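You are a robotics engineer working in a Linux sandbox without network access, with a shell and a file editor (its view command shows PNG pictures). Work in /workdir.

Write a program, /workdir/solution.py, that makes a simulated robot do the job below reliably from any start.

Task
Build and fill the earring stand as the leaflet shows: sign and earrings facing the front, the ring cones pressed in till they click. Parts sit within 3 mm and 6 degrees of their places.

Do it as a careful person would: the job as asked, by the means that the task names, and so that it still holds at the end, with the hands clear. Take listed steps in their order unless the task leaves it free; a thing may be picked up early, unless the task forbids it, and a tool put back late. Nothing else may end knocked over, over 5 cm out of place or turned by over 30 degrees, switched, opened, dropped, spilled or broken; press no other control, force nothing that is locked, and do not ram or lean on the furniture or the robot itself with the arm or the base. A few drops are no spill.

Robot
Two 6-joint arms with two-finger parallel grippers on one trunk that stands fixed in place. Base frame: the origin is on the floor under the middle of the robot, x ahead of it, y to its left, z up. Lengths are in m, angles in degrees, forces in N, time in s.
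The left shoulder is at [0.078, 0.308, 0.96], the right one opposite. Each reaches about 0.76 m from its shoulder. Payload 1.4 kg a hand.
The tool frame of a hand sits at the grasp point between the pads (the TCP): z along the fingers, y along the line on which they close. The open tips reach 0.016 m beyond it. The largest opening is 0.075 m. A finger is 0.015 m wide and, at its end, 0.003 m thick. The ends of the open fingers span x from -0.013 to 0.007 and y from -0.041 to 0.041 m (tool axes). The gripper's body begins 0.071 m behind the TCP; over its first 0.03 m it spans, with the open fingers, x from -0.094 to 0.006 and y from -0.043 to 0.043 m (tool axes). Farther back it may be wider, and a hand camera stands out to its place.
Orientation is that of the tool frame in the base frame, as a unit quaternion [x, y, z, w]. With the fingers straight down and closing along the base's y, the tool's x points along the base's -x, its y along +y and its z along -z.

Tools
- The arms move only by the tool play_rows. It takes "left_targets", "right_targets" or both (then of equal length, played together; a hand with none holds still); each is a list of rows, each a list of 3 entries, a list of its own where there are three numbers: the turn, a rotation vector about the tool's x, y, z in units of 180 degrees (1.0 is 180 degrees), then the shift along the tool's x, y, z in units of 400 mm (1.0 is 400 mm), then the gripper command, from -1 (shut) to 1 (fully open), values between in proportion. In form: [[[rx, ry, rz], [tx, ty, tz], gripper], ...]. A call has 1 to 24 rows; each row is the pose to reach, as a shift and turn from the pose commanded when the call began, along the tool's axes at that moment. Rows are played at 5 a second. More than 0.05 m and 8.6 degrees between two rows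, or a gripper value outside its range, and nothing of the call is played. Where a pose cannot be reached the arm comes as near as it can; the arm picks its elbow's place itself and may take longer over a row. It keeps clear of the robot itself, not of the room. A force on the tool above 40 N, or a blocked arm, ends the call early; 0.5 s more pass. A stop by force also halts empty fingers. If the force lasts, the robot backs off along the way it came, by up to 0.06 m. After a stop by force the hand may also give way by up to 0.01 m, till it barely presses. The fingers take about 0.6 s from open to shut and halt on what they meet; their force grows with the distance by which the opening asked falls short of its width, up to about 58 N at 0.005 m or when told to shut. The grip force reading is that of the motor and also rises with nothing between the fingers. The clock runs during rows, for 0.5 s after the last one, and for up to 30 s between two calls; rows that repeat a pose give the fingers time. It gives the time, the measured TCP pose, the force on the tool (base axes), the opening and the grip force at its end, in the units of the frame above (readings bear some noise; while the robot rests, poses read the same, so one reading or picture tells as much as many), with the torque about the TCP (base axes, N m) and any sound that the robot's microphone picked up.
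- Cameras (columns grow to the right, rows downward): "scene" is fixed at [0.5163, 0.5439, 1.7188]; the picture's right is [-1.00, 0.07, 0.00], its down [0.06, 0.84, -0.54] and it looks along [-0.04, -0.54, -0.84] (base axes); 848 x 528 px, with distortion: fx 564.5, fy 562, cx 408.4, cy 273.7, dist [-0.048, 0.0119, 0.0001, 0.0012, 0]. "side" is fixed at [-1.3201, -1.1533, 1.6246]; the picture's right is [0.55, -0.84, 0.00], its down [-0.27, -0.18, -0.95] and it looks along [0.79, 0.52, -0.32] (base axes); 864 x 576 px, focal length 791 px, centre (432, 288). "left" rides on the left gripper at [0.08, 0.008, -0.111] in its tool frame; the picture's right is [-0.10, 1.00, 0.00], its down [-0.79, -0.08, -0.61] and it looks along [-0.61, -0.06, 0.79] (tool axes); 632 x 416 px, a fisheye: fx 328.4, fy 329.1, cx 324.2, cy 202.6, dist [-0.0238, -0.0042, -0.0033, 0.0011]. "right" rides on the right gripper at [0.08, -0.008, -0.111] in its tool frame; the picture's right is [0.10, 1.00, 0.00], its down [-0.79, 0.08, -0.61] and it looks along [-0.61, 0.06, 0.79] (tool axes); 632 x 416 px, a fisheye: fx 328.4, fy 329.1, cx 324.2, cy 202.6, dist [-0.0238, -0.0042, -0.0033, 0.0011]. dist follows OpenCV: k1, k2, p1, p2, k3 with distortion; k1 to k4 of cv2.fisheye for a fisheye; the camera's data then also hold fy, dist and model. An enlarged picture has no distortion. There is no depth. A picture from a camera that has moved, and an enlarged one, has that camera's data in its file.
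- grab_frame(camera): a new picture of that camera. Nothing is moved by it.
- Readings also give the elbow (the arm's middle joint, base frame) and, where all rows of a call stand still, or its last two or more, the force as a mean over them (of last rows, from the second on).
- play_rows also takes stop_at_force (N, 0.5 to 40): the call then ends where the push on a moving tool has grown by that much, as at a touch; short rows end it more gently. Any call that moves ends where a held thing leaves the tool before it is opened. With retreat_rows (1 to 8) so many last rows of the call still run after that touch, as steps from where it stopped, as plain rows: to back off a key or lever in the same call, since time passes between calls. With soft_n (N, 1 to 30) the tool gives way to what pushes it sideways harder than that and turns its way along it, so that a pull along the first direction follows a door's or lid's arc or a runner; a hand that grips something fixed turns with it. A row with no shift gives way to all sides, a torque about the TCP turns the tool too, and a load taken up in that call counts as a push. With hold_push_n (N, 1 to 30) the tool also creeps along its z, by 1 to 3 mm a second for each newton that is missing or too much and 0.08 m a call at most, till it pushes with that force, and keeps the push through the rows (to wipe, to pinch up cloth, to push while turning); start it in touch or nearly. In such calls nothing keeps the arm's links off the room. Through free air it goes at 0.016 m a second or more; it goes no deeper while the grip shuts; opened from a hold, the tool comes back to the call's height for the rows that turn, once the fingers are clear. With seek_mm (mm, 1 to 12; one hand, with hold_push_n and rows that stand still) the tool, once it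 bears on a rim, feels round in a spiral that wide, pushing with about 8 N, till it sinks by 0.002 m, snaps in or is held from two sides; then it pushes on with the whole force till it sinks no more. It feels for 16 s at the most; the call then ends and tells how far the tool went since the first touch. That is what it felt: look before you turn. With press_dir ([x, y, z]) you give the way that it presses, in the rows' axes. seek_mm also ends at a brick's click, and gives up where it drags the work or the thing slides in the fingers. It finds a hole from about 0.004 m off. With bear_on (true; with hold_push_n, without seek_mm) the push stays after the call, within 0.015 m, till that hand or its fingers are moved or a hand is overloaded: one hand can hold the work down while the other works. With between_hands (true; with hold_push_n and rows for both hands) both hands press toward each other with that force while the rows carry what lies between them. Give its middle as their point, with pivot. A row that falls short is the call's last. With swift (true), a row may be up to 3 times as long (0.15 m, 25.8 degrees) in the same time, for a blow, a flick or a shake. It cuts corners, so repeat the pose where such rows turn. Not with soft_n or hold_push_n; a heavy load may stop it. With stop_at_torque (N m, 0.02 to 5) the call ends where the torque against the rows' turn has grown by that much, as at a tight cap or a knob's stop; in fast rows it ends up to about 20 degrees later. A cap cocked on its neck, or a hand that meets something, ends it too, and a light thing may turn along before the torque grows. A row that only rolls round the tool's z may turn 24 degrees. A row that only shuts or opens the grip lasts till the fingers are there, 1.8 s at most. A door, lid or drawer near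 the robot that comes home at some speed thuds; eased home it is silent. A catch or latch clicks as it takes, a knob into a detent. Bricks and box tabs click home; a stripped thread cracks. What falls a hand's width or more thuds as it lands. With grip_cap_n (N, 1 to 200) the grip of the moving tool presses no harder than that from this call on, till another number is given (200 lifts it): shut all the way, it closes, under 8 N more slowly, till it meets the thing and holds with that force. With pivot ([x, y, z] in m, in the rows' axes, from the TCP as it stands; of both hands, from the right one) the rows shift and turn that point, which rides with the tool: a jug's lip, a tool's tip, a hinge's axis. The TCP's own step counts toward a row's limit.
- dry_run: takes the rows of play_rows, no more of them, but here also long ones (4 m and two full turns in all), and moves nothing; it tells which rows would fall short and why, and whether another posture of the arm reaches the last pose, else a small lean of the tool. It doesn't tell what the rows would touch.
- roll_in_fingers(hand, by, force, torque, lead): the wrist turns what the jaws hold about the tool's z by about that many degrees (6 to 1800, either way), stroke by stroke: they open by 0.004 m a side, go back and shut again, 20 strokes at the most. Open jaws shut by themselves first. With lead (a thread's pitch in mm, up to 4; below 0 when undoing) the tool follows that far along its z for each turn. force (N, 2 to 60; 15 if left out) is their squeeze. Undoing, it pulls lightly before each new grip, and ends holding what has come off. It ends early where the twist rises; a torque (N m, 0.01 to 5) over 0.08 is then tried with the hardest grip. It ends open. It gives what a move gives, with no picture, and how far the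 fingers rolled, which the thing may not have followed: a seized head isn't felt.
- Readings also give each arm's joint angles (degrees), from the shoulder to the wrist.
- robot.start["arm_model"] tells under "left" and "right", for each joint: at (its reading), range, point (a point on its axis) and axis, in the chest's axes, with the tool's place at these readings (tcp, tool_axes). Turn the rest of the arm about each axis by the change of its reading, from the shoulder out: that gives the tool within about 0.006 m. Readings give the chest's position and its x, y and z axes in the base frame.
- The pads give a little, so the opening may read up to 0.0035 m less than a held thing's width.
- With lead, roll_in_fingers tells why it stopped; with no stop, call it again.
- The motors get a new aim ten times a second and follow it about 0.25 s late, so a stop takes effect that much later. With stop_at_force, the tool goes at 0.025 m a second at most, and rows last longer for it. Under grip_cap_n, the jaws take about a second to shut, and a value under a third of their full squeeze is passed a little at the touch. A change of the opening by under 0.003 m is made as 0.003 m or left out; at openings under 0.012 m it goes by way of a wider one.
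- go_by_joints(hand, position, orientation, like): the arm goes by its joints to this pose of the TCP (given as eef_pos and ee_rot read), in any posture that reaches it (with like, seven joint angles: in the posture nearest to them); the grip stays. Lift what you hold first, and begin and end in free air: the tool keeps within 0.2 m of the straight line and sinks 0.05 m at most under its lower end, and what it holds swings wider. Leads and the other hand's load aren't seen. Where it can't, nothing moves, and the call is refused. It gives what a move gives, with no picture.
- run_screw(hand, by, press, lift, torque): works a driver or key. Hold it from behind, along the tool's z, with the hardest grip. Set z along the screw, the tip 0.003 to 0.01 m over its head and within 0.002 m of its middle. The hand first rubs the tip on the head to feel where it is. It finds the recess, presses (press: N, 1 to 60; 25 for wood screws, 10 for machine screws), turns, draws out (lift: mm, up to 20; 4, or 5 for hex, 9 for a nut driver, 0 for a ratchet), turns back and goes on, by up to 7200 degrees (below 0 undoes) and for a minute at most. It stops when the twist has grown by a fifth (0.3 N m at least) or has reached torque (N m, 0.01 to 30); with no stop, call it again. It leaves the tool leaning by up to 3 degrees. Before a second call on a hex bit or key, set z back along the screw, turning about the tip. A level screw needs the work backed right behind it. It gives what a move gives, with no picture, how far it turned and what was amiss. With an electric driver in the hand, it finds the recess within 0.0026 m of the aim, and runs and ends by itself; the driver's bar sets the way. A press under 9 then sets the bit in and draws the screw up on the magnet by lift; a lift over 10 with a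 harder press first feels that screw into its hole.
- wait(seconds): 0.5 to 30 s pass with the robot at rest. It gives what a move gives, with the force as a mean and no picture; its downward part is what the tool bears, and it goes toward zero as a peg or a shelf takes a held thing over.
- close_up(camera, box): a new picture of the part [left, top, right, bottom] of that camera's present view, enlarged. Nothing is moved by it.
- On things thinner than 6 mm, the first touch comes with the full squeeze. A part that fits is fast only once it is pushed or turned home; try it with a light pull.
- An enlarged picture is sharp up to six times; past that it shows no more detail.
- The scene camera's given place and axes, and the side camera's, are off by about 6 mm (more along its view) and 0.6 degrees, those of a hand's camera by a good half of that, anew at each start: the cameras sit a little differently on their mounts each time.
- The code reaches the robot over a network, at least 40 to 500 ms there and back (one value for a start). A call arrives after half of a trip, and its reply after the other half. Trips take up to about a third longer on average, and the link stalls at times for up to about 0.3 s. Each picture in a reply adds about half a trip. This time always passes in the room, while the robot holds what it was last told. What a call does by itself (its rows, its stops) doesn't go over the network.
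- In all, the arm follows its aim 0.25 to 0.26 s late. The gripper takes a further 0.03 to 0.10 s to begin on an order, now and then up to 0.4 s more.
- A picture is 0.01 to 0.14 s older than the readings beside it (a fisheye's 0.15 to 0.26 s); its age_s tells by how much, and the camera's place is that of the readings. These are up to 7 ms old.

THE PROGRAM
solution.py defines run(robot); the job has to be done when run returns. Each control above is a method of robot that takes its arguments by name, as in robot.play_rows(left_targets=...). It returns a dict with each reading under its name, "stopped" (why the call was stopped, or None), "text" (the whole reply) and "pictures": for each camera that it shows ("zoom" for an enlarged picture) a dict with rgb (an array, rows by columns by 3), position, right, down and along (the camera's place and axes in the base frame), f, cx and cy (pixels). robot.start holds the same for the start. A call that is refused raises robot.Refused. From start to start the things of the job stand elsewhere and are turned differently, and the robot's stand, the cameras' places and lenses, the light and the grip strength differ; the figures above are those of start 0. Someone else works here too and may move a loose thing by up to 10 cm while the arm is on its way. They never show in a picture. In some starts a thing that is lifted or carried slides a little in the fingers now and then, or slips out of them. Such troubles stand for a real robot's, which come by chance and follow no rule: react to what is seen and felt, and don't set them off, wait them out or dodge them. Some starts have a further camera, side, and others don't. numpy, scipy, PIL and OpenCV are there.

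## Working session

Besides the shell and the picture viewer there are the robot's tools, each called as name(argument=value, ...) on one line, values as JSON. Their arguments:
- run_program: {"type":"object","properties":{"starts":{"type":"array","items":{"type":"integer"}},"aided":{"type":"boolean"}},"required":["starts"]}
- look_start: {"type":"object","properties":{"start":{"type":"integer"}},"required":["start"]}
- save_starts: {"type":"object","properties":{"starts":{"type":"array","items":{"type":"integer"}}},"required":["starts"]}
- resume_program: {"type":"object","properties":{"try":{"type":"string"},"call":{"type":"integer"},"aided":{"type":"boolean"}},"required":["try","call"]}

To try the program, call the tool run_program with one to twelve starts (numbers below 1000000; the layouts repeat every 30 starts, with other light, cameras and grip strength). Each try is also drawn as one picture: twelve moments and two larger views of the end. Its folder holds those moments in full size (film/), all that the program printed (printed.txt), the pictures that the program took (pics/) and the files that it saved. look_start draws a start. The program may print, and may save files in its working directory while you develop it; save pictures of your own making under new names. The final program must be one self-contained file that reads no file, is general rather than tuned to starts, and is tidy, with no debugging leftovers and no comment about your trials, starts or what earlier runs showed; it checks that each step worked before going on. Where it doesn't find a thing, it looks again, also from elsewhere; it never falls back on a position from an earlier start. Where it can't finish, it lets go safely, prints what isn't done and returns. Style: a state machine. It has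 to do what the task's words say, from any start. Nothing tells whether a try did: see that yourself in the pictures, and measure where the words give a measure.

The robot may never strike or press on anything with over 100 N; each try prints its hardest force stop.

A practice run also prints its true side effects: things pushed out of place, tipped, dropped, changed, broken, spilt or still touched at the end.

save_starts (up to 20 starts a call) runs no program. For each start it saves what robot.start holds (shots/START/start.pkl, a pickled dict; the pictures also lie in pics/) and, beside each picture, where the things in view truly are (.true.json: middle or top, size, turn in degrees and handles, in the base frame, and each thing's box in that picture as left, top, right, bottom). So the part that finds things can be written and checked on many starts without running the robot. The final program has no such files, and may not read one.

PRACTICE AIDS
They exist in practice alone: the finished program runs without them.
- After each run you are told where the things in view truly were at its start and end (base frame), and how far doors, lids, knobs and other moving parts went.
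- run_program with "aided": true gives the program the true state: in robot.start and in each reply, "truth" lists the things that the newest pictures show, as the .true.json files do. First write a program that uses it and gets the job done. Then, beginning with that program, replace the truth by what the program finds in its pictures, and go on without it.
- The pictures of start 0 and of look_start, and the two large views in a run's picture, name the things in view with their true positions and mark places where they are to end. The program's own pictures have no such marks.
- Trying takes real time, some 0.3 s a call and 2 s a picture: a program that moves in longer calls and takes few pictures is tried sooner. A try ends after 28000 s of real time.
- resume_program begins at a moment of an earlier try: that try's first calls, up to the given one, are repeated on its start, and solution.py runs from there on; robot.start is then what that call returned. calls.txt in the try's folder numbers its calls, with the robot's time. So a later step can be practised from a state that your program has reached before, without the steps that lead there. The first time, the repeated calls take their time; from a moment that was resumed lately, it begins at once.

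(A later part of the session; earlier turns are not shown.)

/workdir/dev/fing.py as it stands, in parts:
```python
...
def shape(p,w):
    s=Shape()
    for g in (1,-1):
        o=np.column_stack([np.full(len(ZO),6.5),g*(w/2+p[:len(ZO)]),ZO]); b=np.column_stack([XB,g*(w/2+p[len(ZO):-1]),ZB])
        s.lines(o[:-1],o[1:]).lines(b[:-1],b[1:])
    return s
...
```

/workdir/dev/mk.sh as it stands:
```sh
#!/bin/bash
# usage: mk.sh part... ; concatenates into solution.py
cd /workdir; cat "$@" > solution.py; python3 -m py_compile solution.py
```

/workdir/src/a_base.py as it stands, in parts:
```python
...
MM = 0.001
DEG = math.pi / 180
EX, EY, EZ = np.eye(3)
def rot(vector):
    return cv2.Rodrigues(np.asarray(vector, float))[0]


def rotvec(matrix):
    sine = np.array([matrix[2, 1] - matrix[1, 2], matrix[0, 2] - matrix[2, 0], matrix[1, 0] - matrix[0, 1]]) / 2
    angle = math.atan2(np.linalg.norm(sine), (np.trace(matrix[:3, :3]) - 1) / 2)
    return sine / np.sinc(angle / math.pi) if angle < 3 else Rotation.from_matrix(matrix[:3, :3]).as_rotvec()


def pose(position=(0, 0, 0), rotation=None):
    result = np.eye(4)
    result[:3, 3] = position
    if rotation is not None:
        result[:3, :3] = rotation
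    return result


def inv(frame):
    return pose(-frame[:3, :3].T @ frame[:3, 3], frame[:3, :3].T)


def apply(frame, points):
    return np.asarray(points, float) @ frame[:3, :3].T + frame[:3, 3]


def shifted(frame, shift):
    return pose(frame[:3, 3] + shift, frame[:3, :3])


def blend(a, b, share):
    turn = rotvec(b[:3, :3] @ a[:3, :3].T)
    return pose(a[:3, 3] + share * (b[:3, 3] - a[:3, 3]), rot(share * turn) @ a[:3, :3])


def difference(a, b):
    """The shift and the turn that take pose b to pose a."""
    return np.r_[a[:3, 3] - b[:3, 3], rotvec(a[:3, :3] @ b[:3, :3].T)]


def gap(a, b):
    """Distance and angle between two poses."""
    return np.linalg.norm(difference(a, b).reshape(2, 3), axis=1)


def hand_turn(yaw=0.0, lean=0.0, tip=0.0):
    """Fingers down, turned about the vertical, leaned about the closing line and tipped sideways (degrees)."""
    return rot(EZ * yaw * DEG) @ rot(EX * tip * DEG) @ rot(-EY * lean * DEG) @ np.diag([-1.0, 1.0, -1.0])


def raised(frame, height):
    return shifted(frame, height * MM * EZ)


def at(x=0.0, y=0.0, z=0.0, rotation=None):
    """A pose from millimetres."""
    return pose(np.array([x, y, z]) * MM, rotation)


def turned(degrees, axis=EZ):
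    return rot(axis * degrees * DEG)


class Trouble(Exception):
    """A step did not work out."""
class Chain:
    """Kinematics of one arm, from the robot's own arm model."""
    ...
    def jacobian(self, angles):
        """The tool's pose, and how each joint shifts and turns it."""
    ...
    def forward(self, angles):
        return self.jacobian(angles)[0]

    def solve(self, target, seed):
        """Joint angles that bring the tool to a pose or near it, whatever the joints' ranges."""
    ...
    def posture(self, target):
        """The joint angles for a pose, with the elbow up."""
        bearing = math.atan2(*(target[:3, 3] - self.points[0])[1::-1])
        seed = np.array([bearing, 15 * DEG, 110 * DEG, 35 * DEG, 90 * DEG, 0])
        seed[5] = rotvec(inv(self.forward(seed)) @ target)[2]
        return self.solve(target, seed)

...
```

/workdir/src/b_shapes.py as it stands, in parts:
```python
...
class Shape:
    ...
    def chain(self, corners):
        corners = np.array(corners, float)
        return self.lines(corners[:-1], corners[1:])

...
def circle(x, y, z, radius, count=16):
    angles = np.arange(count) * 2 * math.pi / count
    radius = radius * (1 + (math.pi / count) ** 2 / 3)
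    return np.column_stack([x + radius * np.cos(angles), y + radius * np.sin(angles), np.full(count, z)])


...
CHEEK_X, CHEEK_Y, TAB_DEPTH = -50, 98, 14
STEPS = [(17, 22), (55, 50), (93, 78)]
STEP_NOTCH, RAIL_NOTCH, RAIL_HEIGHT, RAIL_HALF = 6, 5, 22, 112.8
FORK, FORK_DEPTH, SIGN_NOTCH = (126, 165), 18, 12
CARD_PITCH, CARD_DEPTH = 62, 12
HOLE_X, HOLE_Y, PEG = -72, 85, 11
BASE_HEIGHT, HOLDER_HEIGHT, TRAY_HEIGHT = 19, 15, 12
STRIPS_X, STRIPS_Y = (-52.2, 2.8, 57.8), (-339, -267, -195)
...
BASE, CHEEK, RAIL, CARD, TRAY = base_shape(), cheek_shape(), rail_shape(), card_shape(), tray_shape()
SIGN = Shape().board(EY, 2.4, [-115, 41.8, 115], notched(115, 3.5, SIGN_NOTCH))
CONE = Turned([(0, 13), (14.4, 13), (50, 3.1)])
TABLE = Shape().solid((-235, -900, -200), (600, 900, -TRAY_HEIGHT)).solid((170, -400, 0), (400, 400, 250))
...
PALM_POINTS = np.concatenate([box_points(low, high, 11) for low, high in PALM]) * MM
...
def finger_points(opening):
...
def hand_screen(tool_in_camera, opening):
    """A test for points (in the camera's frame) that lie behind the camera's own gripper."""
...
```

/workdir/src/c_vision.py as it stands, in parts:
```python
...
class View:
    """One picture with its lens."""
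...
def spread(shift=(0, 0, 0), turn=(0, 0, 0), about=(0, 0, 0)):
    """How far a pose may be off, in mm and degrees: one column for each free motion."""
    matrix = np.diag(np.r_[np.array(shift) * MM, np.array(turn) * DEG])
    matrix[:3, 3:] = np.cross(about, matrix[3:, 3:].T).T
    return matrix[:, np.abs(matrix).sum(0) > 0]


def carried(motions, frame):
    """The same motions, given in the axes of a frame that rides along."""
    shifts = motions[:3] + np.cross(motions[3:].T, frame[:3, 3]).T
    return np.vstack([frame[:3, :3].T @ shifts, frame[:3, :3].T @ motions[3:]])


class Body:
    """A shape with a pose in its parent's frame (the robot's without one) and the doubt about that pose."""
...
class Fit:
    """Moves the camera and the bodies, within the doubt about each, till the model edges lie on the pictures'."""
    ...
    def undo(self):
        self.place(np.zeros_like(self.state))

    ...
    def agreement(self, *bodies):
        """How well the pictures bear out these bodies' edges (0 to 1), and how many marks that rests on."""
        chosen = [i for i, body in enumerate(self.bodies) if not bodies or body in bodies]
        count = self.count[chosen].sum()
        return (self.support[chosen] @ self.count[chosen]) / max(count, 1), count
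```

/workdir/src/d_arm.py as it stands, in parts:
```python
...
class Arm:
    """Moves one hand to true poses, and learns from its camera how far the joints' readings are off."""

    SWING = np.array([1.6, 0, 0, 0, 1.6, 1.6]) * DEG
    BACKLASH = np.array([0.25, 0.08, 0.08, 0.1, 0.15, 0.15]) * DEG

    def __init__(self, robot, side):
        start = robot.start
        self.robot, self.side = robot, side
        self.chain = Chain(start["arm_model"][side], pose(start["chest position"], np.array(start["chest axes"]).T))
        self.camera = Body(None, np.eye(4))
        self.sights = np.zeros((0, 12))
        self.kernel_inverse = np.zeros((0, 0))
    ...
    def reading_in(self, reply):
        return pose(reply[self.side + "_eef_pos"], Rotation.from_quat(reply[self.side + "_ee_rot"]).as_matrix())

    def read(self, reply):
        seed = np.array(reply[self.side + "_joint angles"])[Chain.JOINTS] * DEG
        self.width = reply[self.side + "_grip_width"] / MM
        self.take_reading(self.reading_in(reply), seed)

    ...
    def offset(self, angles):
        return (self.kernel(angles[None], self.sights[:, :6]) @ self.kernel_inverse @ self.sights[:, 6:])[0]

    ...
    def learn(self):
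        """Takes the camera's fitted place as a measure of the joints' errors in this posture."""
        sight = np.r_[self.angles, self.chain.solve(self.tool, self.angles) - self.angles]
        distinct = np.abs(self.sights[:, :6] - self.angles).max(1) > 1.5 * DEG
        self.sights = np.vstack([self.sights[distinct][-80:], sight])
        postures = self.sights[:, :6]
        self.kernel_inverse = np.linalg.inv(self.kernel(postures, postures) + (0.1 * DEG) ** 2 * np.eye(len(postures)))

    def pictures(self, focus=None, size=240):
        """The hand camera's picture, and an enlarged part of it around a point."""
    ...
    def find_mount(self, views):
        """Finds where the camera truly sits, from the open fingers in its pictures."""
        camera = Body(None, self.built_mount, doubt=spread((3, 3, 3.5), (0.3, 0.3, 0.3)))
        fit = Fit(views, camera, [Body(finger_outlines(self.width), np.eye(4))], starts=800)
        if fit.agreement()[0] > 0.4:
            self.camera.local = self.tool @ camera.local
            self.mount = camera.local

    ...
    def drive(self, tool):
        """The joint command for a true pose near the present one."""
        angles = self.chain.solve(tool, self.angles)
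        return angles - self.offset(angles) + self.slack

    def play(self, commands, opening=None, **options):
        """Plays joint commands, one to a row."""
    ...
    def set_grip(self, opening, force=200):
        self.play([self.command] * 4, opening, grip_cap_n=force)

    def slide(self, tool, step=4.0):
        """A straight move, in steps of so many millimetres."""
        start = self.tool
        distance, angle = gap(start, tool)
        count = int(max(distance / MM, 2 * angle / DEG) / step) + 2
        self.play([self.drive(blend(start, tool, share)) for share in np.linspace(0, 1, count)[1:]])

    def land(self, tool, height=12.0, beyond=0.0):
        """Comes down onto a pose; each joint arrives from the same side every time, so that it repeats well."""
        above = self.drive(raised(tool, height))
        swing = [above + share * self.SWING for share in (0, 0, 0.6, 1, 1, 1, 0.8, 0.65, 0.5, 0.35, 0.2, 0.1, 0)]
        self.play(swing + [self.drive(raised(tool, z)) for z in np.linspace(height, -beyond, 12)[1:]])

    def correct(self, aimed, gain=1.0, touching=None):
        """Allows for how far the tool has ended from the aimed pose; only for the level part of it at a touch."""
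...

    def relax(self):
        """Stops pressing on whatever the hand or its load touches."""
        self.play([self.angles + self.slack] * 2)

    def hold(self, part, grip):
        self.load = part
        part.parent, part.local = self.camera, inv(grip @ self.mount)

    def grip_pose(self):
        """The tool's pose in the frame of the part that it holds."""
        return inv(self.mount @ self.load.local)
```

```bash
cd /workdir; cat > src/e_bench.py <<'EOF'


# ---------------------------------------------------------------- the parts and the bench


class Kind:
    """A sort of part: how it is gripped (mm, N), and how deep it goes into its seat (mm)."""

    def __init__(self, shape, width, room, force, hover, depth, grips, yaws=(0,)):
        self.shape, self.width, self.opening, self.force = shape, width, width + 2 * room, force
        self.hover, self.depth, self.yaws = hover, depth, yaws
        self.grips = [(cost, at(*place, hand_turn(yaw, lean))) for cost, place, yaw, lean in grips]


BASE_KIND = Kind(BASE, 23.7, 1.7, 200, 16, 0, [(abs(lean - 25) / 10, (x, side * 113.15, 8), 0, lean)
                                              for side in (-1, 1) for x in (-10,) for lean in (25, 35, 45)])
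CHEEK_KIND = Kind(CHEEK, 6, 9, 200, 40, TAB_DEPTH, [(abs(lean - 42) / 10 + abs(x - 64) / 10, (x, 0, 36), 0, lean)
                                                    for x in (56, 64, 72) for lean in (42, 50, 58)])
RAIL_KIND = Kind(RAIL, 16, 6, 200, 32, STEP_NOTCH + RAIL_NOTCH,
                 [(abs(lean - 20) / 10 + abs(y) / 15, (0, y, 21), yaw, lean) for yaw in (-90, 90)
                  for y in (0, -20, 20, -40, 40) for lean in (5, 20, 30, 40)], (0, 180))
SIGN_KIND = Kind(SIGN, 5, 8, 200, 36, FORK_DEPTH + SIGN_NOTCH, [(abs(lean - 30) / 10 + y / 15, (0, y, 36), -90, lean)
                                                                for y in (0, 15, 30) for lean in (20, 30, 40, 50)])
CARD_KIND = Kind(CARD, 44, 4.5, 15, 34, CARD_DEPTH, [(abs(lean - 42) / 10, (-4, 0, 47), 0, lean) for lean in (42, 50)])
CONE_KIND = Kind(CONE, 26, 5, 200, 40, PEG, [(abs(lean - 15) / 10 + abs(yaw) / 60, (0, 0, 20), yaw, lean)
                                             for yaw in range(-60, 61, 20) for lean in (15, 25, 35, 45)],
                 (0, 30, -30, 60, -60))

RESTING = spread((1.0, 1.0, 0.3), (0.4, 0.4, 0.5))
SEATED = spread((0.25, 0.25, 0.2), (0.3, 0.2, 0.15))
IN_HAND = spread((1.2, 0.5, 1.2), (0.7, 1.4, 0.7))


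class Part(Body):
    def __init__(self, name, kind, local, parent=None):
        super().__init__(kind.shape, local, parent)
        self.name, self.kind = name, kind

    def rest_on(self, parent):
        frame = self.frame
        self.parent = parent
        self.local = frame if parent is None else inv(parent.frame) @ frame


class Bench:
    """What is known of the things on the table, and the looks and moves that depend on it."""

    def __init__(self, kit):
        self.tray = Body(TRAY, kit)
        self.table = Body(TABLE, np.eye(4), self.tray)
        self.base = Part("base", BASE_KIND, kit @ at(z=BASE_HEIGHT))
        self.cheeks = [Part("cheek", CHEEK_KIND, kit @ at(-59, y, HOLDER_HEIGHT)) for y in (190, 245)]
        self.cones = [Part("ring cone", CONE_KIND, kit @ at(x, 300, HOLDER_HEIGHT)) for x in (-22, 48)]
        self.sign = Part("sign", SIGN_KIND, kit @ at(-2, 355, 3.5, turned(90)))
        self.cards = [Part("card", CARD_KIND, kit @ at(x, y, HOLDER_HEIGHT - CARD_DEPTH))
                      for x in STRIPS_X for y in STRIPS_Y]
        self.rails = []

    @property
    def bodies(self):
        return [self.tray, self.base, self.sign] + self.cheeks + self.cones + self.cards + self.rails

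    def clearance(self, points, without=None, limit=25.0):
        """How near (mm) the points come to anything on the table."""
        return min(body.shape.distance(apply(inv(body.frame), points), limit * MM)
                   for body in self.bodies + [self.table] if body is not without) / MM

    @staticmethod
    def hand_points(opening, load=None, grip=None):
        points = [PALM_POINTS, finger_points(round(opening))]
        return np.concatenate(points + ([] if load is None else [apply(inv(grip), load.shape.points)]))

    def room_for(self, arm, part, tool):
        """By how many mm or degrees the open hand is clear of things and of its joints' ends, at a pose and over it."""
        room = min(arm.posture(raised(tool, height))[1] - 3 for height in (0, part.kind.hover))
        points = self.hand_points(part.kind.opening)
        for height in (0, 15, 30, 45):
            if room > 0:
                room = min(room, self.clearance(apply(raised(tool, height), points), part) + 2 * (height == 0))
        return room

    def choose_grip(self, arms, part, places):
        """The arm, grip and place (out of some, each with a cost) that serve best for moving a part; None if none."""
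        options = [(cost + extra + abs(yaw) % 180 / 90, arm, yaw, grip, place) for extra, place in places
                   for arm in arms for yaw in part.kind.yaws for cost, grip in part.kind.grips]
        best, rooms = (math.inf, None), {}

        def room(arm, tool):
            key = arm, tool.round(6).tobytes()
            if key not in rooms:
                rooms[key] = self.room_for(arm, part, tool)
            return rooms[key]

        for cost, arm, yaw, grip, place in sorted(options, key=lambda option: option[0]):
            if cost >= best[0]:
                break
            least = part.shape.distance(apply(grip, PALM_POINTS), 25 * MM) / MM
            for tool in (place @ grip, part.frame @ at(rotation=turned(yaw)) @ grip):
                least = min(least, room(arm, tool)) if least > 1 else least
            if least > 1:
                best = min(best, (cost + max(0, 20 / least - 3), (arm, yaw, grip, place)), key=lambda pair: pair[0])
        if best[1] is None:
            return None
        arm, yaw, grip, place = best[1]
        part.local = part.local @ at(rotation=turned(yaw))
        return arm, grip, place

    def route(self, arm, start, goal, top, back):
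        """Joint readings along a way that rises to a height, draws back, crosses over and comes down."""
        ends = []
        for tool in (start, goal):
            rise = max(0.0, top - tool[2, 3]) / MM
            frames = [raised(tool, height) for height in np.linspace(0, rise, int(rise / 30) + 2)]
            ends.append(frames + [shifted(frames[-1], -back * MM * EX)])
        low, high = arm.chain.limits + np.array([[2.0], [-2.0]]) * DEG
        corners = np.clip([arm.angles] + [arm.posture(tool)[0] for tool in ends[0][1:] + ends[1][::-1]], low, high)
        frames = [arm.chain.forward(angles) for angles in corners]
        lengths = np.cumsum([0] + [(gap(a, b) / (MM, DEG / 5)).max() + 1e-6 for a, b in zip(frames, frames[1:])])
        marks = lengths[-1] * (1 - np.cos(np.linspace(0, math.pi, int(lengths[-1] / 22) + 4))) / 2
        return np.column_stack([np.interp(marks, lengths, joint) for joint in corners.T])

    def travel(self, arm, goal, opening=None):
        """Takes the hand and its load to a pose by the lowest way that is clear."""
        start = arm.tool
        points = self.hand_points(max(arm.opening, opening or 0), arm.load, arm.load and arm.grip_pose())
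        at_ends = [self.clearance(apply(tool, points), arm.load) for tool in (start, goal)]
        lowest, best = min(start[2, 3], goal[2, 3]), (-math.inf, None)
        for lift, back in ((0, 0), (40, 0), (80, 0), (120, 0), (160, 0), (60, 90), (200, 0), (130, 90), (250, 0), (220, 90)):
            path, spare = self.route(arm, start, goal, lowest + lift * MM, back), 0.0
            for angles in np.concatenate([path, (path[1:] + path[:-1]) / 2]):
                tool = arm.chain.forward(angles + arm.offset(angles))
                wanted = min(22, *(room - 2 + gap(tool, end)[0] / MM / 8 for room, end in zip(at_ends, (start, goal))))
                spare = min(spare, self.clearance(apply(tool, points), arm.load) - wanted)
                if spare < best[0]:
                    break
            best = max(best, (spare, path), key=lambda pair: pair[0])
            if spare >= 0:
                break
        arm.play(best[1][1:] + arm.slack, opening)

    def look(self, arm, focus, doubts=None, size=240):
        """Fits the hand camera's place, and the given bodies' within their doubts, to new pictures.

        Returns the bodies that the pictures do not bear out."""
        doubts = doubts or {}
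        views = arm.pictures(focus, size)
        screen = hand_screen(inv(arm.mount), arm.width)
        camera_doubt, best = arm.camera_doubt(), None
        for scale in (1, 3):
            arm.camera.doubt = camera_doubt * min(scale, 2)
            for body in self.bodies:
                body.doubt = doubts.get(body, spread()) * scale
            fit = Fit(views, arm.camera, self.bodies, screen, starts=1500 * scale)
            worst = min([fit.agreement()[0]] + [fit.agreement(body)[0] for body in doubts if fit.agreement(body)[1] > 12])
            if best is None or worst > best[0] + 0.08:
                best = worst, fit, fit.state
            fit.undo()
            if worst > 0.45:
                break
        _, fit, state = best
        fit.place(state)
        self.fit = fit
        if fit.agreement()[0] < 0.3:
            fit.undo()
            raise Trouble("the hand camera's picture does not match the bench")
        arm.learn()
        return [body for body in doubts if fit.agreement(body)[0] < 0.3 and fit.agreement(body)[1] > 12]
EOF
cat > src/f_job.py <<'EOF'


# ---------------------------------------------------------------- the job


class Job:
    def __init__(self, robot):
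        self.robot = robot
        self.arms = [Arm(robot, side) for side in ("left", "right")]
        self.homes = {arm: at(190, side * 450, 1000, hand_turn(0, 10)) for arm, side in zip(self.arms, (1, -1))}
        self.bench = None

    def go_home(self, arm):
        if gap(arm.tool, self.homes[arm])[0] > 60 * MM:
            self.bench.travel(arm, self.homes[arm])

    def make_way_for(self, arm):
        for other in self.arms:
            if other is not arm:
                self.go_home(other)

    def calibrate(self, arm):
        """Finds the hand camera's place on the hand, and the joints' errors, from looks over the tray."""
        self.make_way_for(arm)
        side = 1 if arm.side == "left" else -1
        middle = self.bench.tray.frame[:3, 3]
        for y, yaw in ((side * 0.20, -side * 10), (side * 0.08, -side * 25)):
            tool = pose((min(middle[0] - 0.16, 0.33), middle[1] / 2 + y, 0.95), hand_turn(yaw, 25))
            self.bench.travel(arm, tool, 75)
            if not len(arm.sights):
                arm.find_mount(arm.pictures() + [View(self.robot.start["pictures"][arm.side])])
            self.bench.look(arm, None)

    def seize(self, arm, part, grip):
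        """Looks at a part from just above it, and closes the fingers on it."""
        bench, kind = self.bench, part.kind
        self.make_way_for(arm)
        bench.travel(arm, raised(part.frame @ grip, kind.hover + 12), kind.opening)
        for attempt in range(4):
            aimed = raised(part.frame @ grip, kind.hover + 12 * (attempt == 0))
            if attempt:
                arm.land(aimed)
            if bench.look(arm, (part.frame @ grip)[:3, 3], {part: RESTING}):
                raise Trouble(f"the {part.name} is not where it was")
            arm.correct(aimed)
            distance, angle = gap(arm.tool, raised(part.frame @ grip, kind.hover))
            if attempt and distance < 2 * MM and angle < 1.2 * DEG:
                break
        arm.slide(part.frame @ grip)
        arm.set_grip(0, kind.force)
        if abs(arm.width - kind.width + 1) > 3.5:
            raise Trouble(f"the fingers did not close on the {part.name}")
        arm.hold(part, grip)
        arm.relax()

    def look_at_load(self, arm, focus, scale, doubts=None):
        part = arm.load
        doubts = {part: scale * carried(IN_HAND, inv(arm.grip_pose())), **(doubts or {})}
        if part in self.bench.look(arm, focus, doubts):
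            raise Trouble(f"the {part.name} is not seen in the hand")

    def lift(self, arm):
        part = arm.load
        arm.slide(raised(arm.tool, part.kind.depth + 22))
        self.look_at_load(arm, part.frame[:3, 3], 1.0)

    def release(self, arm, support):
        part = arm.load
        arm.relax()
        part.rest_on(support)
        arm.load = None
        arm.set_grip(part.kind.opening)
        arm.slide(raised(arm.tool, part.kind.hover), 6)

    def drag_base(self, arm, grip, place):
        """Draws the base over the tray; the soft arm is steered by how far it falls short."""
        start, slack = arm.tool, arm.slack
        count = int(gap(start, place @ grip)[0] / (15 * MM)) + 1
        for share in np.minimum(np.arange(1, count + 3) / count, 1):
            aimed = blend(start, place @ grip, share)
            arm.play(np.linspace(arm.command, arm.drive(aimed), 5)[1:])
            arm.correct(aimed, 0.6)
        arm.slack = slack
        self.release(arm, None)
        self.bench.look(arm, None, {self.bench.base: spread((4, 4, 0), (0, 0, 2))})

    def insert(self, arm, seat, supports, point):
        """Lines the held part up over its seat and tries it, again and again, till it goes in."""
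        part, depth = arm.load, arm.load.kind.depth
        self.bench.travel(arm, raised(seat() @ arm.grip_pose(), depth + 25))
        height, tries = 25, 0
        while height:
            aimed = raised(seat() @ arm.grip_pose(), depth + height)
            if tries:
                arm.land(aimed)
            self.look_at_load(arm, apply(seat(), point), 0.4, supports)
            arm.correct(aimed, 1.0 if tries < 2 else 0.6)
            error = difference(part.frame, raised(seat(), depth + height))
            self.note("rehearse", height, error)
            tries += 1
            near = np.abs(error[:2]).max() < 1.0 * MM and np.abs(error[3:]).max() < 0.6 * DEG
            height = 0 if tries > 1 and near or tries > 4 else 4
        for tries in range(12):
            aimed = raised(seat() @ arm.grip_pose(), depth)
            arm.land(aimed, beyond=7)
            self.note("tap", tries, difference(part.frame, raised(seat(), depth)))
            if part.frame[2, 3] < seat()[2, 3] + (depth - 3) * MM:
                break
            self.look_at_load(arm, apply(seat(), point), 0.4, supports)
            self.note("  blocked", tries, difference(part.frame, raised(seat(), depth)))
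            arm.correct(aimed, 0.6, apply(part.frame, point))
        else:
            raise Trouble(f"the {part.name} does not go in")
        arm.play([arm.drive(raised(aimed, -z)) for z in np.linspace(7, depth + 10, 10)])
        self.look_at_load(arm, apply(seat(), point), 0.4, supports)
        self.note("pressed", 0, difference(part.frame, seat()))

    def note(self, what, number, error):
        print("  ", what, number, (error[:3] / MM).round(2), (error[3:] / DEG).round(2))
EOF
cat > src/dev.py <<'EOF'


import pickle, time, traceback
from PIL import Image
np.set_printoptions(precision=2, suppress=True, linewidth=200)
class Rec:
    """Development wrapper: logs every call and reply."""
    def __init__(self, robot):
        self._r = robot; self.start = robot.start; self.Refused = robot.Refused
        self.log = [('start', {}, self._slim(robot.start))]
    def _slim(self, r):
        d = {k: v for k, v in r.items() if k != 'pictures'}
        d['pictures'] = {c: {k: v for k, v in p.items() if k != 'rgb'} for c, p in r.get('pictures', {}).items()}
        return d
    def __getattr__(self, name):
        f = getattr(self._r, name)
        def g(**kw):
            r = f(**kw)
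            self.log.append((name, kw, self._slim(r)))
            return r
        return g
    def save(self):
        pickle.dump(self.log, open('log.pkl', 'wb'))
LOG = []; LOOKS = [0]; REC = [None]
def dlog(*a):
    LOG.append('[%d] ' % (len(REC[0].log) - 1) + ' '.join(str(x) for x in a)); open('log.txt', 'a').write(LOG[-1] + '\n')
def draw_fit(fit, scale=1.0):
    out = []; k = 0
    for m in fit.marks:
        im = np.clip(255 * (m.view.rgb / 255) ** 0.7, 0, 255).astype(np.uint8)
        n = len(m.edge); w = fit.weight[0][k:k + n]; p = m.pixels + m.normal * (fit.target[0] - fit.miss)[k:k + n, None]; k += n
        for q, ww in zip(p, w):
            cv2.circle(im, tuple((q * 16).astype(int).tolist()), 16, (0, 255, 0) if ww > 0.25 else (255, 0, 255), -1, cv2.LINE_AA, 4)
        out.append(im)
    h = max(i.shape[0] for i in out)
    return np.hstack([np.pad(i, ((0, h - i.shape[0]), (0, 0), (0, 0))) for i in out])
_look = Bench.look
def look(self, arm, focus, doubts=None, *a, **kw):
    before = arm.tool; t = time.process_time(); was = {b: b.local for b in doubts or {}}
    try: return _look(self, arm, focus, doubts, *a, **kw)
    finally:
        LOOKS[0] += 1; f = self.fit; e = difference(arm.tool, before)
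        Image.fromarray(draw_fit(f)).save('look%03d.jpg' % LOOKS[0], quality=88)
        dlog('     look%03d' % LOOKS[0], arm.side[0], '%.2f/%d' % f.agreement(), 'cam %.1f %.1f' % tuple(gap(arm.tool, before) / (MM, DEG)),
             ' '.join('%s %.2f/%d moved %.1f %.1f' % (getattr(b, 'name', 'tray'), *f.agreement(b), *(gap(b.local, was[b]) / (MM, DEG))) for b in was), '%.1fs' % (time.process_time() - t))
Bench.look = look
Job.note = lambda self, what, number, error: dlog('  ', what, number, (error[:3] / MM), (error[3:] / DEG))
def true_bench(robot):
    tr = robot.start['truth']; sg = [t for t in tr if t['name'] == 'earring sign'][0]['centre']
    bench = Bench(pose((sg[0] + 0.002, sg[1] - 0.355, 0.752)))
    bench.rails = [Part('rail', RAIL_KIND, pose(np.array(t['centre']) - [0, 0, .011], turned(t['yaw'] + 90))) for t in tr if 'rail' in t['name']]
    return bench
def run(robot):
    robot = REC[0] = Rec(robot)
    try: experiment(robot)
    except Exception: dlog(traceback.format_exc()); print(traceback.format_exc()[-600:])
    robot.save()
EOF
cat > dev/e7.py <<'EOF'
def experiment(robot):
    job=Job(robot); b=job.bench=true_bench(robot)
    for arm in job.arms[::-1]: job.calibrate(arm); dlog('mount',difference(arm.mount,arm.built_mount)/([MM]*3+[DEG]*3))
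    for cheek,side in zip(b.cheeks,(-1,1)):
        seat=lambda: b.base.frame@at(CHEEK_X,side*CHEEK_Y)
        arm,grip,_=b.choose_grip(job.arms,cheek,[(0,seat())]); dlog('cheek',arm.side,grip[:3,3]/MM,grip[:3,2])
        job.seize(arm,cheek,grip); dlog('width',arm.width); job.lift(arm)
        job.insert(arm,seat,{b.base:RESTING*.4},np.array([25,0,-TAB_DEPTH])*MM); job.release(arm,b.base)
        b.look(arm,cheek.frame[:3,3],{cheek:RESTING,b.base:RESTING*.4}); job.note('final',0,difference(cheek.frame,seat()))
    def span(x,z):
        r,l=(apply(c.frame,np.array([x,0,z])*MM) for c in b.cheeks); y=(l-r)/np.linalg.norm(l-r); xx=np.cross(y,b.base.frame[:3,2]); xx/=np.linalg.norm(xx)
        return pose((l+r)/2,np.column_stack([xx,y,np.cross(xx,y)]))
    for rail,(x,z) in zip(b.rails,STEPS[::-1]):
        seat=lambda: span(x,z-STEP_NOTCH-RAIL_NOTCH)
        arm,grip,_=b.choose_grip(job.arms,rail,[(0,seat())]); dlog('rail',arm.side,grip[:3,3]/MM,grip[:3,2])
        job.seize(arm,rail,grip); dlog('width',arm.width); job.lift(arm)
        job.insert(arm,seat,{b.base:RESTING*.4,**{c:SEATED for c in b.cheeks}},np.zeros(3)); job.release(arm,b.base)
        b.look(arm,rail.frame[:3,3],{rail:RESTING,b.base:RESTING*.4}); job.note('final',0,difference(rail.frame,seat()))
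EOF
CORE="src/a_base.py src/b_shapes.py src/c_vision.py src/d_arm.py src/e_bench.py src/f_job.py"; echo "$CORE" > dev/core; dev/mk.sh $CORE src/dev.py dev/e7.py
```

```text
(no output)
```

run_program(starts=[4], aided=true)

```text
start 4: the program ran to its end; ended at 184 s after 79 calls; force stops 0; side effects: stand cheek is still touched; picture: runs/012_start4/film.png
truly, at the start (base frame, m): stepped cheek middle [0.438, 0.14, 0.843], turned -90.0 degrees; stepped cheek middle [0.438, 0.195, 0.843], turned -90.0 degrees; slotted card rail middle [0.225, 0.243, 0.763], turned 74.0 degrees; slotted card rail middle [0.275, -0.05, 0.763], turned -90.0 degrees; slotted card rail middle [0.279, -0.337, 0.763], turned 85.0 degrees; earring sign middle [0.425, 0.305, 0.777], turned 0.0 degrees; red earring card middle [0.372, -0.389, 0.783], turned -90.0 degrees; blue earring card middle [0.372, -0.317, 0.783], turned -90.0 degrees; green earring card middle [0.372, -0.245, 0.783], turned -90.0 degrees; green earring card middle [0.427, -0.245, 0.783], turned -90.0 degrees; red earring card middle [0.427, -0.389, 0.783], turned -90.0 degrees; blue earring card middle [0.427, -0.317, 0.783], turned -90.0 degrees; blue earring card middle [0.482, -0.317, 0.783], turned -90.0 degrees; green earring card middle [0.482, -0.245, 0.783], turned -90.0 degrees; red earring card middle [0.482, -0.389, 0.783], turned -90.0 degrees; ring cone middle [0.405, 0.25, 0.787], turned -90.0 degrees
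truly, at the end (base frame, m): stepped cheek middle [0.446, -0.148, 0.861], turned -90.0 degrees; stepped cheek middle [0.438, 0.195, 0.843], turned -90.0 degrees; slotted card rail middle [0.225, 0.243, 0.763], turned 74.0 degrees; slotted card rail middle [0.275, -0.05, 0.763], turned -90.0 degrees; slotted card rail middle [0.279, -0.337, 0.763], turned 85.0 degrees; earring sign middle [0.425, 0.305, 0.777], turned 0.0 degrees; red earring card middle [0.372, -0.389, 0.783], turned -90.0 degrees; blue earring card middle [0.372, -0.317, 0.783], turned -90.0 degrees; green earring card middle [0.372, -0.245, 0.783], turned -90.0 degrees; green earring card middle [0.427, -0.245, 0.783], turned -90.0 degrees; red earring card middle [0.427, -0.389, 0.783], turned -90.0 degrees; blue earring card middle [0.427, -0.317, 0.783], turned -90.0 degrees; blue earring card middle [0.482, -0.317, 0.783], turned -90.0 degrees; green earring card middle [0.482, -0.245, 0.783], turned -90.0 degrees; red earring card middle [0.482, -0.389, 0.783], turned -90.0 degrees; ring cone middle [0.405, 0.25, 0.787], turned -90.0 degrees
Traceback (most recent call last):
  File "solution.py", line 1105, in run
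    try: experiment(robot)
         ~~~~~~~~~~^^^^^^^
  File "solution.py", line 1115, in experiment
    job.insert(arm,seat,{b.base:RESTING*.4},np.array([25,0,-TAB_DEPTH])*MM); job.release(arm,b.base)
    ~~~~~~~~~~^^^^^^^^^^^^^^^^^^^^^^^^^^^^^^^^^^^^^^^^^^^^^^^^^^^^^^^^^^^^^
  File "solution.py", line 1044, in insert
    raise Trouble(f"the {part.name} does not go in")
<run_path>.Trouble: the cheek does not go in
```

```bash
cd /workdir; cat runs/012_start4/log.txt | cut -c1-150 | head -60; cat > dev/show.py <<'EOF'
import sys,glob
from PIL import Image
d=glob.glob('/workdir/runs/%03d_*%s'%(int(sys.argv[1].split(':')[0]),'start'+sys.argv[1].split(':')[1] if ':' in sys.argv[1] else ''))[0]
sc=float(sys.argv[2]); ims=[Image.open(f'{d}/look{int(n):03d}.jpg') for n in sys.argv[3:]]
ims=[i.resize((int(i.width*sc),int(i.height*sc)),Image.LANCZOS) for i in ims]
w=max(i.width for i in ims);h=max(i.height for i in ims); cols=max(1,1600//w)
M=Image.new('RGB',(w*min(cols,len(ims)),h*((len(ims)+cols-1)//cols)))
for k,i in enumerate(ims): M.paste(i,(w*(k%cols),h*(k//cols)))
M.save('/tmp/a.png')
EOF
python3 dev/show.py 12 1 7 12
```

```text
[4]      look001 r 0.74/766 cam 6.0 2.5  0.2s
[6]      look002 r 0.76/651 cam 4.2 0.2  0.2s
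[6] mount [ 1.98  1.58 -1.21 -0.3  -0.17  0.15]
[10]      look003 l 0.73/780 cam 5.5 3.9  0.2s
[12]      look004 l 0.72/811 cam 2.5 0.5  0.1s
[12] mount [ 1.48  1.02 -3.74 -0.08 -0.37 -0.29]
[12] cheek left [64.  0. 36.] [ 0.67  0.   -0.74]
[15]      look005 l 0.71/916 cam 6.2 0.7 cheek 0.76/189 moved 0.8 0.7 0.2s
[18]      look006 l 0.67/1063 cam 1.2 0.2 cheek 0.65/319 moved 0.6 7.4 0.6s
[22]      look007 l 0.70/1017 cam 0.9 0.1 cheek 0.75/245 moved 0.4 1.6 0.2s
[25]      look008 l 0.70/1050 cam 0.7 0.0 cheek 0.75/283 moved 0.6 0.3 0.2s
[28] width 5.5
[31]      look009 l 0.67/994 cam 1.2 0.1 cheek 0.66/231 moved 2.0 0.9 0.2s
[34]      look010 l 0.72/826 cam 4.2 0.4 cheek 0.67/228 moved 0.1 0.1 base 0.76/197 moved 0.2 0.1 0.2s
[34]    rehearse 25 [-3.12  2.76 -3.18] [ 0.1   0.55 -0.65]
[37]      look011 l 0.73/812 cam 2.3 0.3 cheek 0.69/229 moved 0.1 0.1 base 0.80/203 moved 0.1 0.1 0.2s
[37]    rehearse 4 [-0.14 -2.26 -0.14] [ 0.31 -0.24  0.36]
[40]      look012 l 0.73/800 cam 0.7 0.1 cheek 0.69/230 moved 0.1 0.0 base 0.81/204 moved 0.2 0.1 0.2s
[40]    rehearse 4 [ 1.48 -0.6   1.72] [-0.04 -0.08 -0.  ]
[43]      look013 l 0.71/804 cam 0.8 0.1 cheek 0.68/228 moved 0.2 0.1 base 0.71/202 moved 0.1 0.0 0.2s
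[43]    rehearse 4 [ 0.82  0.65 -0.75] [-0.32 -0.07 -0.05]
[44]    tap 0 [ 1.91 -0.54 -2.67] [-0.19 -0.35  0.39]
[46]      look014 l 0.72/758 cam 0.5 0.1 cheek 0.67/192 moved 0.1 0.1 base 0.76/205 moved 0.3 0.1 0.2s
[46]      blocked 0 [ 2.65 -0.76 -2.83] [-0.24 -0.45  0.25]
[47]    tap 1 [-0.76 -0.26 -0.62] [-0.28 -0.3   0.14]
[49]      look015 l 0.72/777 cam 0.7 0.1 cheek 0.66/195 moved 0.0 0.0 base 0.77/202 moved 0.1 0.0 0.2s
[49]      blocked 1 [-0.03 -0.54 -0.98] [-0.22 -0.41  0.06]
[50]    tap 2 [-0.47  0.45 -1.12] [-0.   -0.08  0.13]
[52]      look016 l 0.71/748 cam 0.7 0.2 cheek 0.66/195 moved 0.0 0.0 base 0.77/170 moved 0.1 0.1 0.2s
[52]      blocked 2 [-0.03  0.77 -0.86] [-0.03 -0.19 -0.04]
[53]    tap 3 [-0.65 -0.22 -0.67] [-0.55  0.01 -0.2 ]
[55]      look017 l 0.72/779 cam 0.5 0.1 cheek 0.66/195 moved 0.0 0.1 base 0.79/199 moved 0.1 0.1 0.2s
[55]      blocked 3 [-0.15 -0.52 -0.95] [-0.34 -0.04 -0.23]
[56]    tap 4 [ 0.3   0.51 -1.52] [-0.39 -0.34  0.37]
[58]      look018 l 0.70/768 cam 0.9 0.1 cheek 0.66/196 moved 0.1 0.1 base 0.71/201 moved 0.1 0.1 0.2s
[58]      blocked 4 [ 0.42  0.12 -0.84] [-0.55 -0.34  0.16]
[59]    tap 5 [-0.58  0.1  -0.27] [-0.3  -0.18  0.28]
[61]      look019 l 0.70/779 cam 0.6 0.2 cheek 0.66/195 moved 0.1 0.0 base 0.72/202 moved 0.1 0.0 0.2s
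[61]      blocked 5 [-0.65  0.11 -0.88] [-0.11 -0.22  0.11]
[62]    tap 6 [-0.19  0.82 -0.99] [-0.25 -0.17  0.03]
[64]      look020 l 0.71/738 cam 0.6 0.1 cheek 0.66/194 moved 0.1 0.0 base 0.77/170 moved 0.1 0.1 0.2s
[64]      blocked 6 [ 0.36  0.88 -0.83] [-0.23 -0.26 -0.02]
[65]    tap 7 [-1.25 -1.27 -1.3 ] [-0.48 -0.18  0.11]
[67]      look021 l 0.72/772 cam 0.9 0.1 cheek 0.66/195 moved 0.0 0.0 base 0.79/202 moved 0.1 0.0 0.2s
[67]      blocked 7 [-0.37 -1.4  -0.85] [-0.41 -0.19  0.14]
[68]    tap 8 [-0.69  1.17 -1.15] [-0.24  0.07 -0.03]
[70]      look022 l 0.71/748 cam 0.8 0.2 cheek 0.66/195 moved 0.0 0.0 base 0.76/170 moved 0.1 0.0 0.2s
[70]      blocked 8 [-0.17  0.86 -0.85] [-0.22 -0.11 -0.1 ]
[71]    tap 9 [-0.49  0.69 -0.7 ] [-0.44 -0.08  0.11]
[73]      look023 l 0.71/741 cam 0.7 0.1 cheek 0.66/195 moved 0.0 0.0 base 0.77/169 moved 0.1 0.0 0.2s
[73]      blocked 9 [ 0.17  0.82 -0.82] [-0.36 -0.13  0.08]
[74]    tap 10 [-0.73 -0.68 -0.73] [-0.18 -0.18  0.12]
[76]      look024 l 0.71/776 cam 0.6 0.1 cheek 0.66/195 moved 0.1 0.0 base 0.76/202 moved 0.2 0.1 0.2s
[76]      blocked 10 [ 0.03 -0.56 -0.96] [-0.07 -0.2   0.05]
[77]    tap 11 [-0.93 -0.47 -0.74] [-0.41  0.07 -0.11]
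[79]      look025 l 0.72/781 cam 0.3 0.1 cheek 0.66/195 moved 0.0 0.0 base 0.79/201 moved 0.0 0.1 0.2s
[79]      blocked 11 [-0.62 -0.6  -0.9 ] [-0.35 -0.02 -0.2 ]
[79] Traceback (most recent call last):
  File "solution.py", line 1105, in run
    try: experiment(robot)
```

View /tmp/a.png

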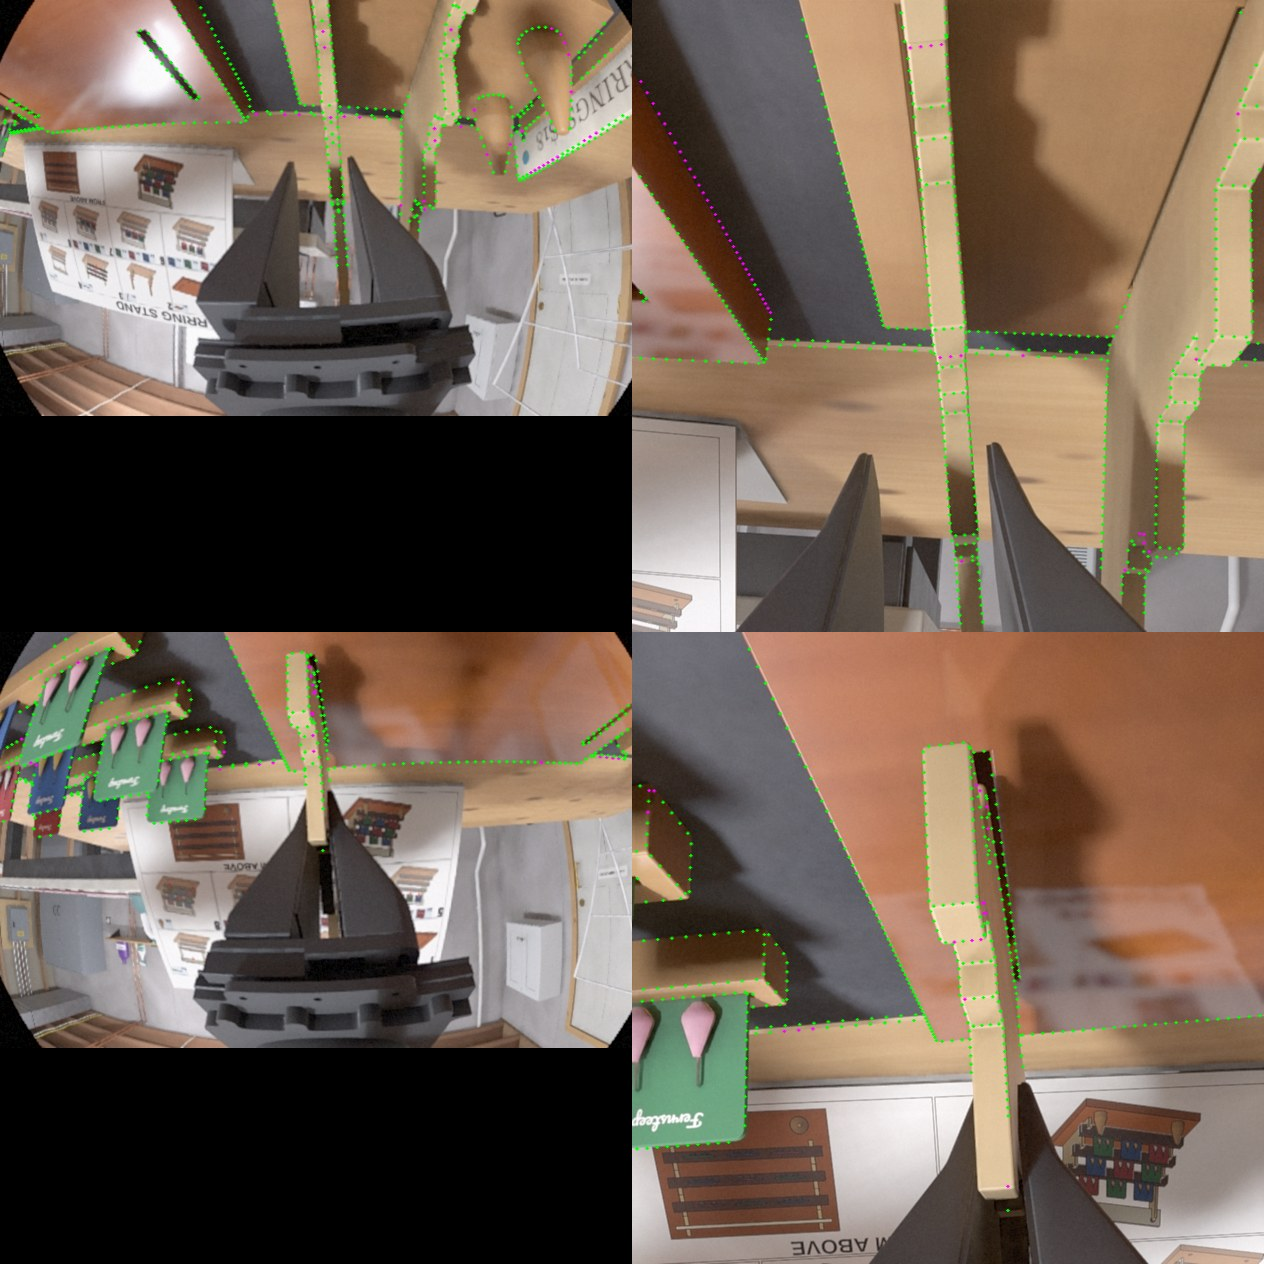

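```bash
cd /workdir; cat > dev/lib.py <<'EOF'
for f in open('/workdir/dev/core').read().split(): exec(open('/workdir/'+f).read())
import pickle,sys,glob,json,os,time
from PIL import Image
np.set_printoptions(precision=2,suppress=True,linewidth=220)
def reading(r,s): return pose(r[s+'_eef_pos'],Rotation.from_quat(r[s+'_ee_rot']).as_matrix())
def rundir(a):
    a=str(a); return glob.glob('/workdir/runs/%03d_*%s'%(int(a.split(':')[0]),'start'+a.split(':')[1] if ':' in a else ''))[0]
def load_pic(f):
    c = json.load(open(f.replace('.png', '.json'))); c = {k: (np.array(v) if isinstance(v, list) else v) for k, v in c.items()}
    c['rgb'] = np.array(Image.open(f).convert('RGB')); return c
def save_row(ims, f='/tmp/a.png', cols=None):
    cols = cols or len(ims); h = max(i.shape[0] for i in ims); w = max(i.shape[1] for i in ims)
    M = np.zeros((h * ((len(ims) + cols - 1) // cols), w * cols, 3), np.uint8)
    for k, i in enumerate(ims): M[h * (k // cols):h * (k // cols) + i.shape[0], w * (k % cols):w * (k % cols) + i.shape[1]] = i
    Image.fromarray(M).save(f)
EOF
cat > dev/stiff.py <<'EOF'
exec(open('/workdir/dev/lib.py').read())
for run,side in ((12,'left'),(9,'right'),(9,'left'),(11,'right'),(10,'right')):
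    log=pickle.load(open(rundir(run)+'/log.pkl','rb')); st=log[0][2]; ch=Chain(st['arm_model'][side],pose(st['chest position']))
    cmd=reading(st,side); X=[];Y=[]
    for n,kw,r in log[1:]:
        if n=='play_rows' and side+'_targets' in kw:
            row=kw[side+'_targets'][-1]; cmd=cmd@pose(np.array(row[1])*.4,rot(np.array(row[0])*math.pi))
            q=ch.solve(reading(r,side),np.array(r[side+'_joint angles'])[Chain.JOINTS]*DEG); qc=ch.solve(cmd,q)
            X.append(qc-q); Y.append(-ch.jacobian(q)[1].T@np.r_[r[side+'_contact_force'],r[side+'_wrist_torque']])
    if len(X)<5: continue
    X,Y=np.array(X),np.array(Y)
    print(run,side,len(X),' '.join('K%.1f r%.2f s%.2f|'%(np.polyfit(X[:,j],Y[:,j],1)[0],np.corrcoef(X[:,j],Y[:,j])[0,1],X[:,j].std()/DEG) for j in range(6)))
    if run==12: print(X[-12:]/DEG); print([r['left_contact_force'] for n,kw,r in log if n=='play_rows'][-12:])
EOF
python3 dev/stiff.py
```

```text
12 left 28 K77.7 r0.53 s0.12| K80.3 r0.63 s0.33| K22.7 r0.23 s0.39| K-7.7 r-0.11 s0.40| K-2.0 r-0.07 s0.23| K1.7 r0.05 s0.14|
[[-0.17  0.25  0.41 -0.68 -0.36 -0.27]
 [-0.24  0.66  0.08 -0.72 -0.25 -0.29]
 [-0.2   0.13  1.08 -1.51 -0.2  -0.24]
 [-0.08  0.84 -0.28 -0.31  0.34  0.03]
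 [-0.12  0.77 -0.36 -0.24 -0.19 -0.23]
 [-0.17  0.5   0.51 -1.08 -0.16 -0.36]
 [-0.12  0.68 -0.02 -0.65 -0.08 -0.12]
 [-0.23  0.6   0.05 -0.58 -0.04 -0.36]
 [-0.09  0.49  0.34 -1.    0.12 -0.17]
 [-0.09  0.89 -0.37 -0.47  0.07 -0.25]
 [-0.23  0.36  0.7  -1.2  -0.22 -0.32]
 [-0.14  0.46  0.48 -0.99  0.2  -0.22]]
[[-0.7, 0.8, -0.2], [0.2, -0.5, 0.7], [-1.0, -0.4, 2.9], [0.1, -1.5, 3.0], [-4.5, 5.0, 3.2], [2.4, -5.1, 2.2], [-0.7, 1.0, 1.8], [-0.5, -0.9, 3.8], [-3.4, 4.8, 1.2], [0.9, -1.3, 3.0], [0.5, -1.4, 1.3], [-0.2, -1.3, 1.6]]
9 right 130 K48.3 r0.57 s0.20| K41.8 r0.37 s0.25| K70.4 r0.59 s0.30| K9.5 r0.39 s0.92| K7.9 r0.51 s0.45| K9.1 r0.56 s0.28|
11 right 42 K7.1 r0.12 s0.18| K4.4 r0.04 s0.13| K28.0 r0.18 s0.18| K-10.3 r-0.13 s0.20| K-6.6 r-0.34 s0.25| K4.1 r0.28 s0.17|
10 right 20 K-2.4 r-0.12 s0.52| K-1.4 r-0.05 s0.68| K4.5 r0.07 s0.74| K-8.2 r-0.24 s0.80| K1.0 r0.14 s0.72| K5.6 r0.76 s0.55|
```

```bash
cd /workdir; python3 - <<'EOF'
s=open('src/d_arm.py').read()
s=s.replace('''    def relax(self):''','''    def push(self, point, forces, rotation):
        """Pushes with a point of the load, a force (N) to a row, while the load is brought to a rotation."""
        grip, start = self.grip_pose(), self.load.frame @ pose(point)
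        end = pose(start[:3, 3], rotation)
        commands = []
        for index, force in enumerate(forces):
            contact = blend(start, end, min(1.0, (index + 1) / 5))
            command = self.drive(contact @ pose(-point) @ grip)
            tool, jacobian = self.chain.jacobian(command)
            twist = np.cross(tool[:3, :3] @ apply(inv(grip), point), force)
            commands.append(command + jacobian.T @ np.r_[force, twist] / self.STIFFNESS)
        self.play(commands)

    def relax(self):''')
s=s.replace('''    BACKLASH =''','''    STIFFNESS = np.array([80, 80, 80, 10, 10, 10])
    BACKLASH =''')
open('src/d_arm.py','w').write(s)
EOF
cat > dev/e8.py <<'EOF'
def ramp(a,b,n): return list(np.linspace(a,b,n+1)[1:])
def experiment(robot):
    job=Job(robot); b=job.bench=true_bench(robot); rng=np.random.default_rng(0)
    job.calibrate(job.arms[0])
    cheek=b.cheeks[0]; seat=lambda: b.base.frame@at(CHEEK_X,CHEEK_Y*-1)
    arm,grip,_=b.choose_grip(job.arms[:1],cheek,[(0,seat())])
    job.seize(arm,cheek,grip); job.lift(arm)
    b.travel(arm,raised(seat()@arm.grip_pose(),40)); sup={b.base:RESTING*.4}
    def err(p): return apply(inv(seat()),apply(cheek.frame,p))/MM-p/MM-[0,0,14]
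    def rep(t,p): return '%s %s %s'%(t,err(p).round(1),(rotvec(inv(seat())@cheek.frame)/DEG).round(1))
    for trial in range(14):
        mode='seek' if trial>=10 else 'sweep'; sy=(-1)**trial
        p=np.array([105,3*sy,-14])*MM
        R1=turned(4,EY)@turned(-6*sy,EX) if mode=='sweep' else np.eye(3); off=np.array([-4,-2.5*sy,14])*MM if mode=='sweep' else np.r_[rng.normal(0,.7,2),14]*MM
        start=lambda: seat()@pose(p+off,R1)@pose(-p)@arm.grip_pose()
        for h in (10,5):
            arm.land(raised(start(),h)); job.look_at_load(arm,apply(seat(),p),0.4,sup); arm.correct(raised(start(),h),0.8)
        arm.land(start(),beyond=2); out=[rep('land',p)]; N=np.array([0,0,-2.5]); S=seat()[:3,:3]
        if mode=='sweep':
            arm.push(p,ramp(0*N,N,2)+ramp(N,N+sy*4.5*EY,10)+[N+sy*4.5*EY]*2,S@R1); out.append(rep('y',p))
            arm.push(p,ramp(N,N+4.5*EX,10)+[N+4.5*EX]*2,S@turned(4,EY)); out.append(rep('x',p))
            arm.push(p,ramp(N+3*EX,N*1.5+EX,6)+[N*2]*4,S); out.append(rep('down',p))
        else:
            r=robot.play_rows(left_targets=[[[0,0,0],[0,0,0],-1]]*4,hold_push_n=6,seek_mm=5,press_dir=(arm.tool[:3,:3].T@-EZ).tolist()); arm.read(r); out.append(rep('seek',p)); out.append(r['text'][:300]); arm.command=arm.angles+arm.slack
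        job.look_at_load(arm,apply(seat(),p),0.6,{b.base:RESTING}); out.append(rep('seen',p)); dlog('T',trial,' | '.join(out))
        arm.relax(); arm.slide(raised(arm.tool,25))
EOF
dev/mk.sh $(cat dev/core) src/dev.py dev/e8.py
```

```text
(no output)
```

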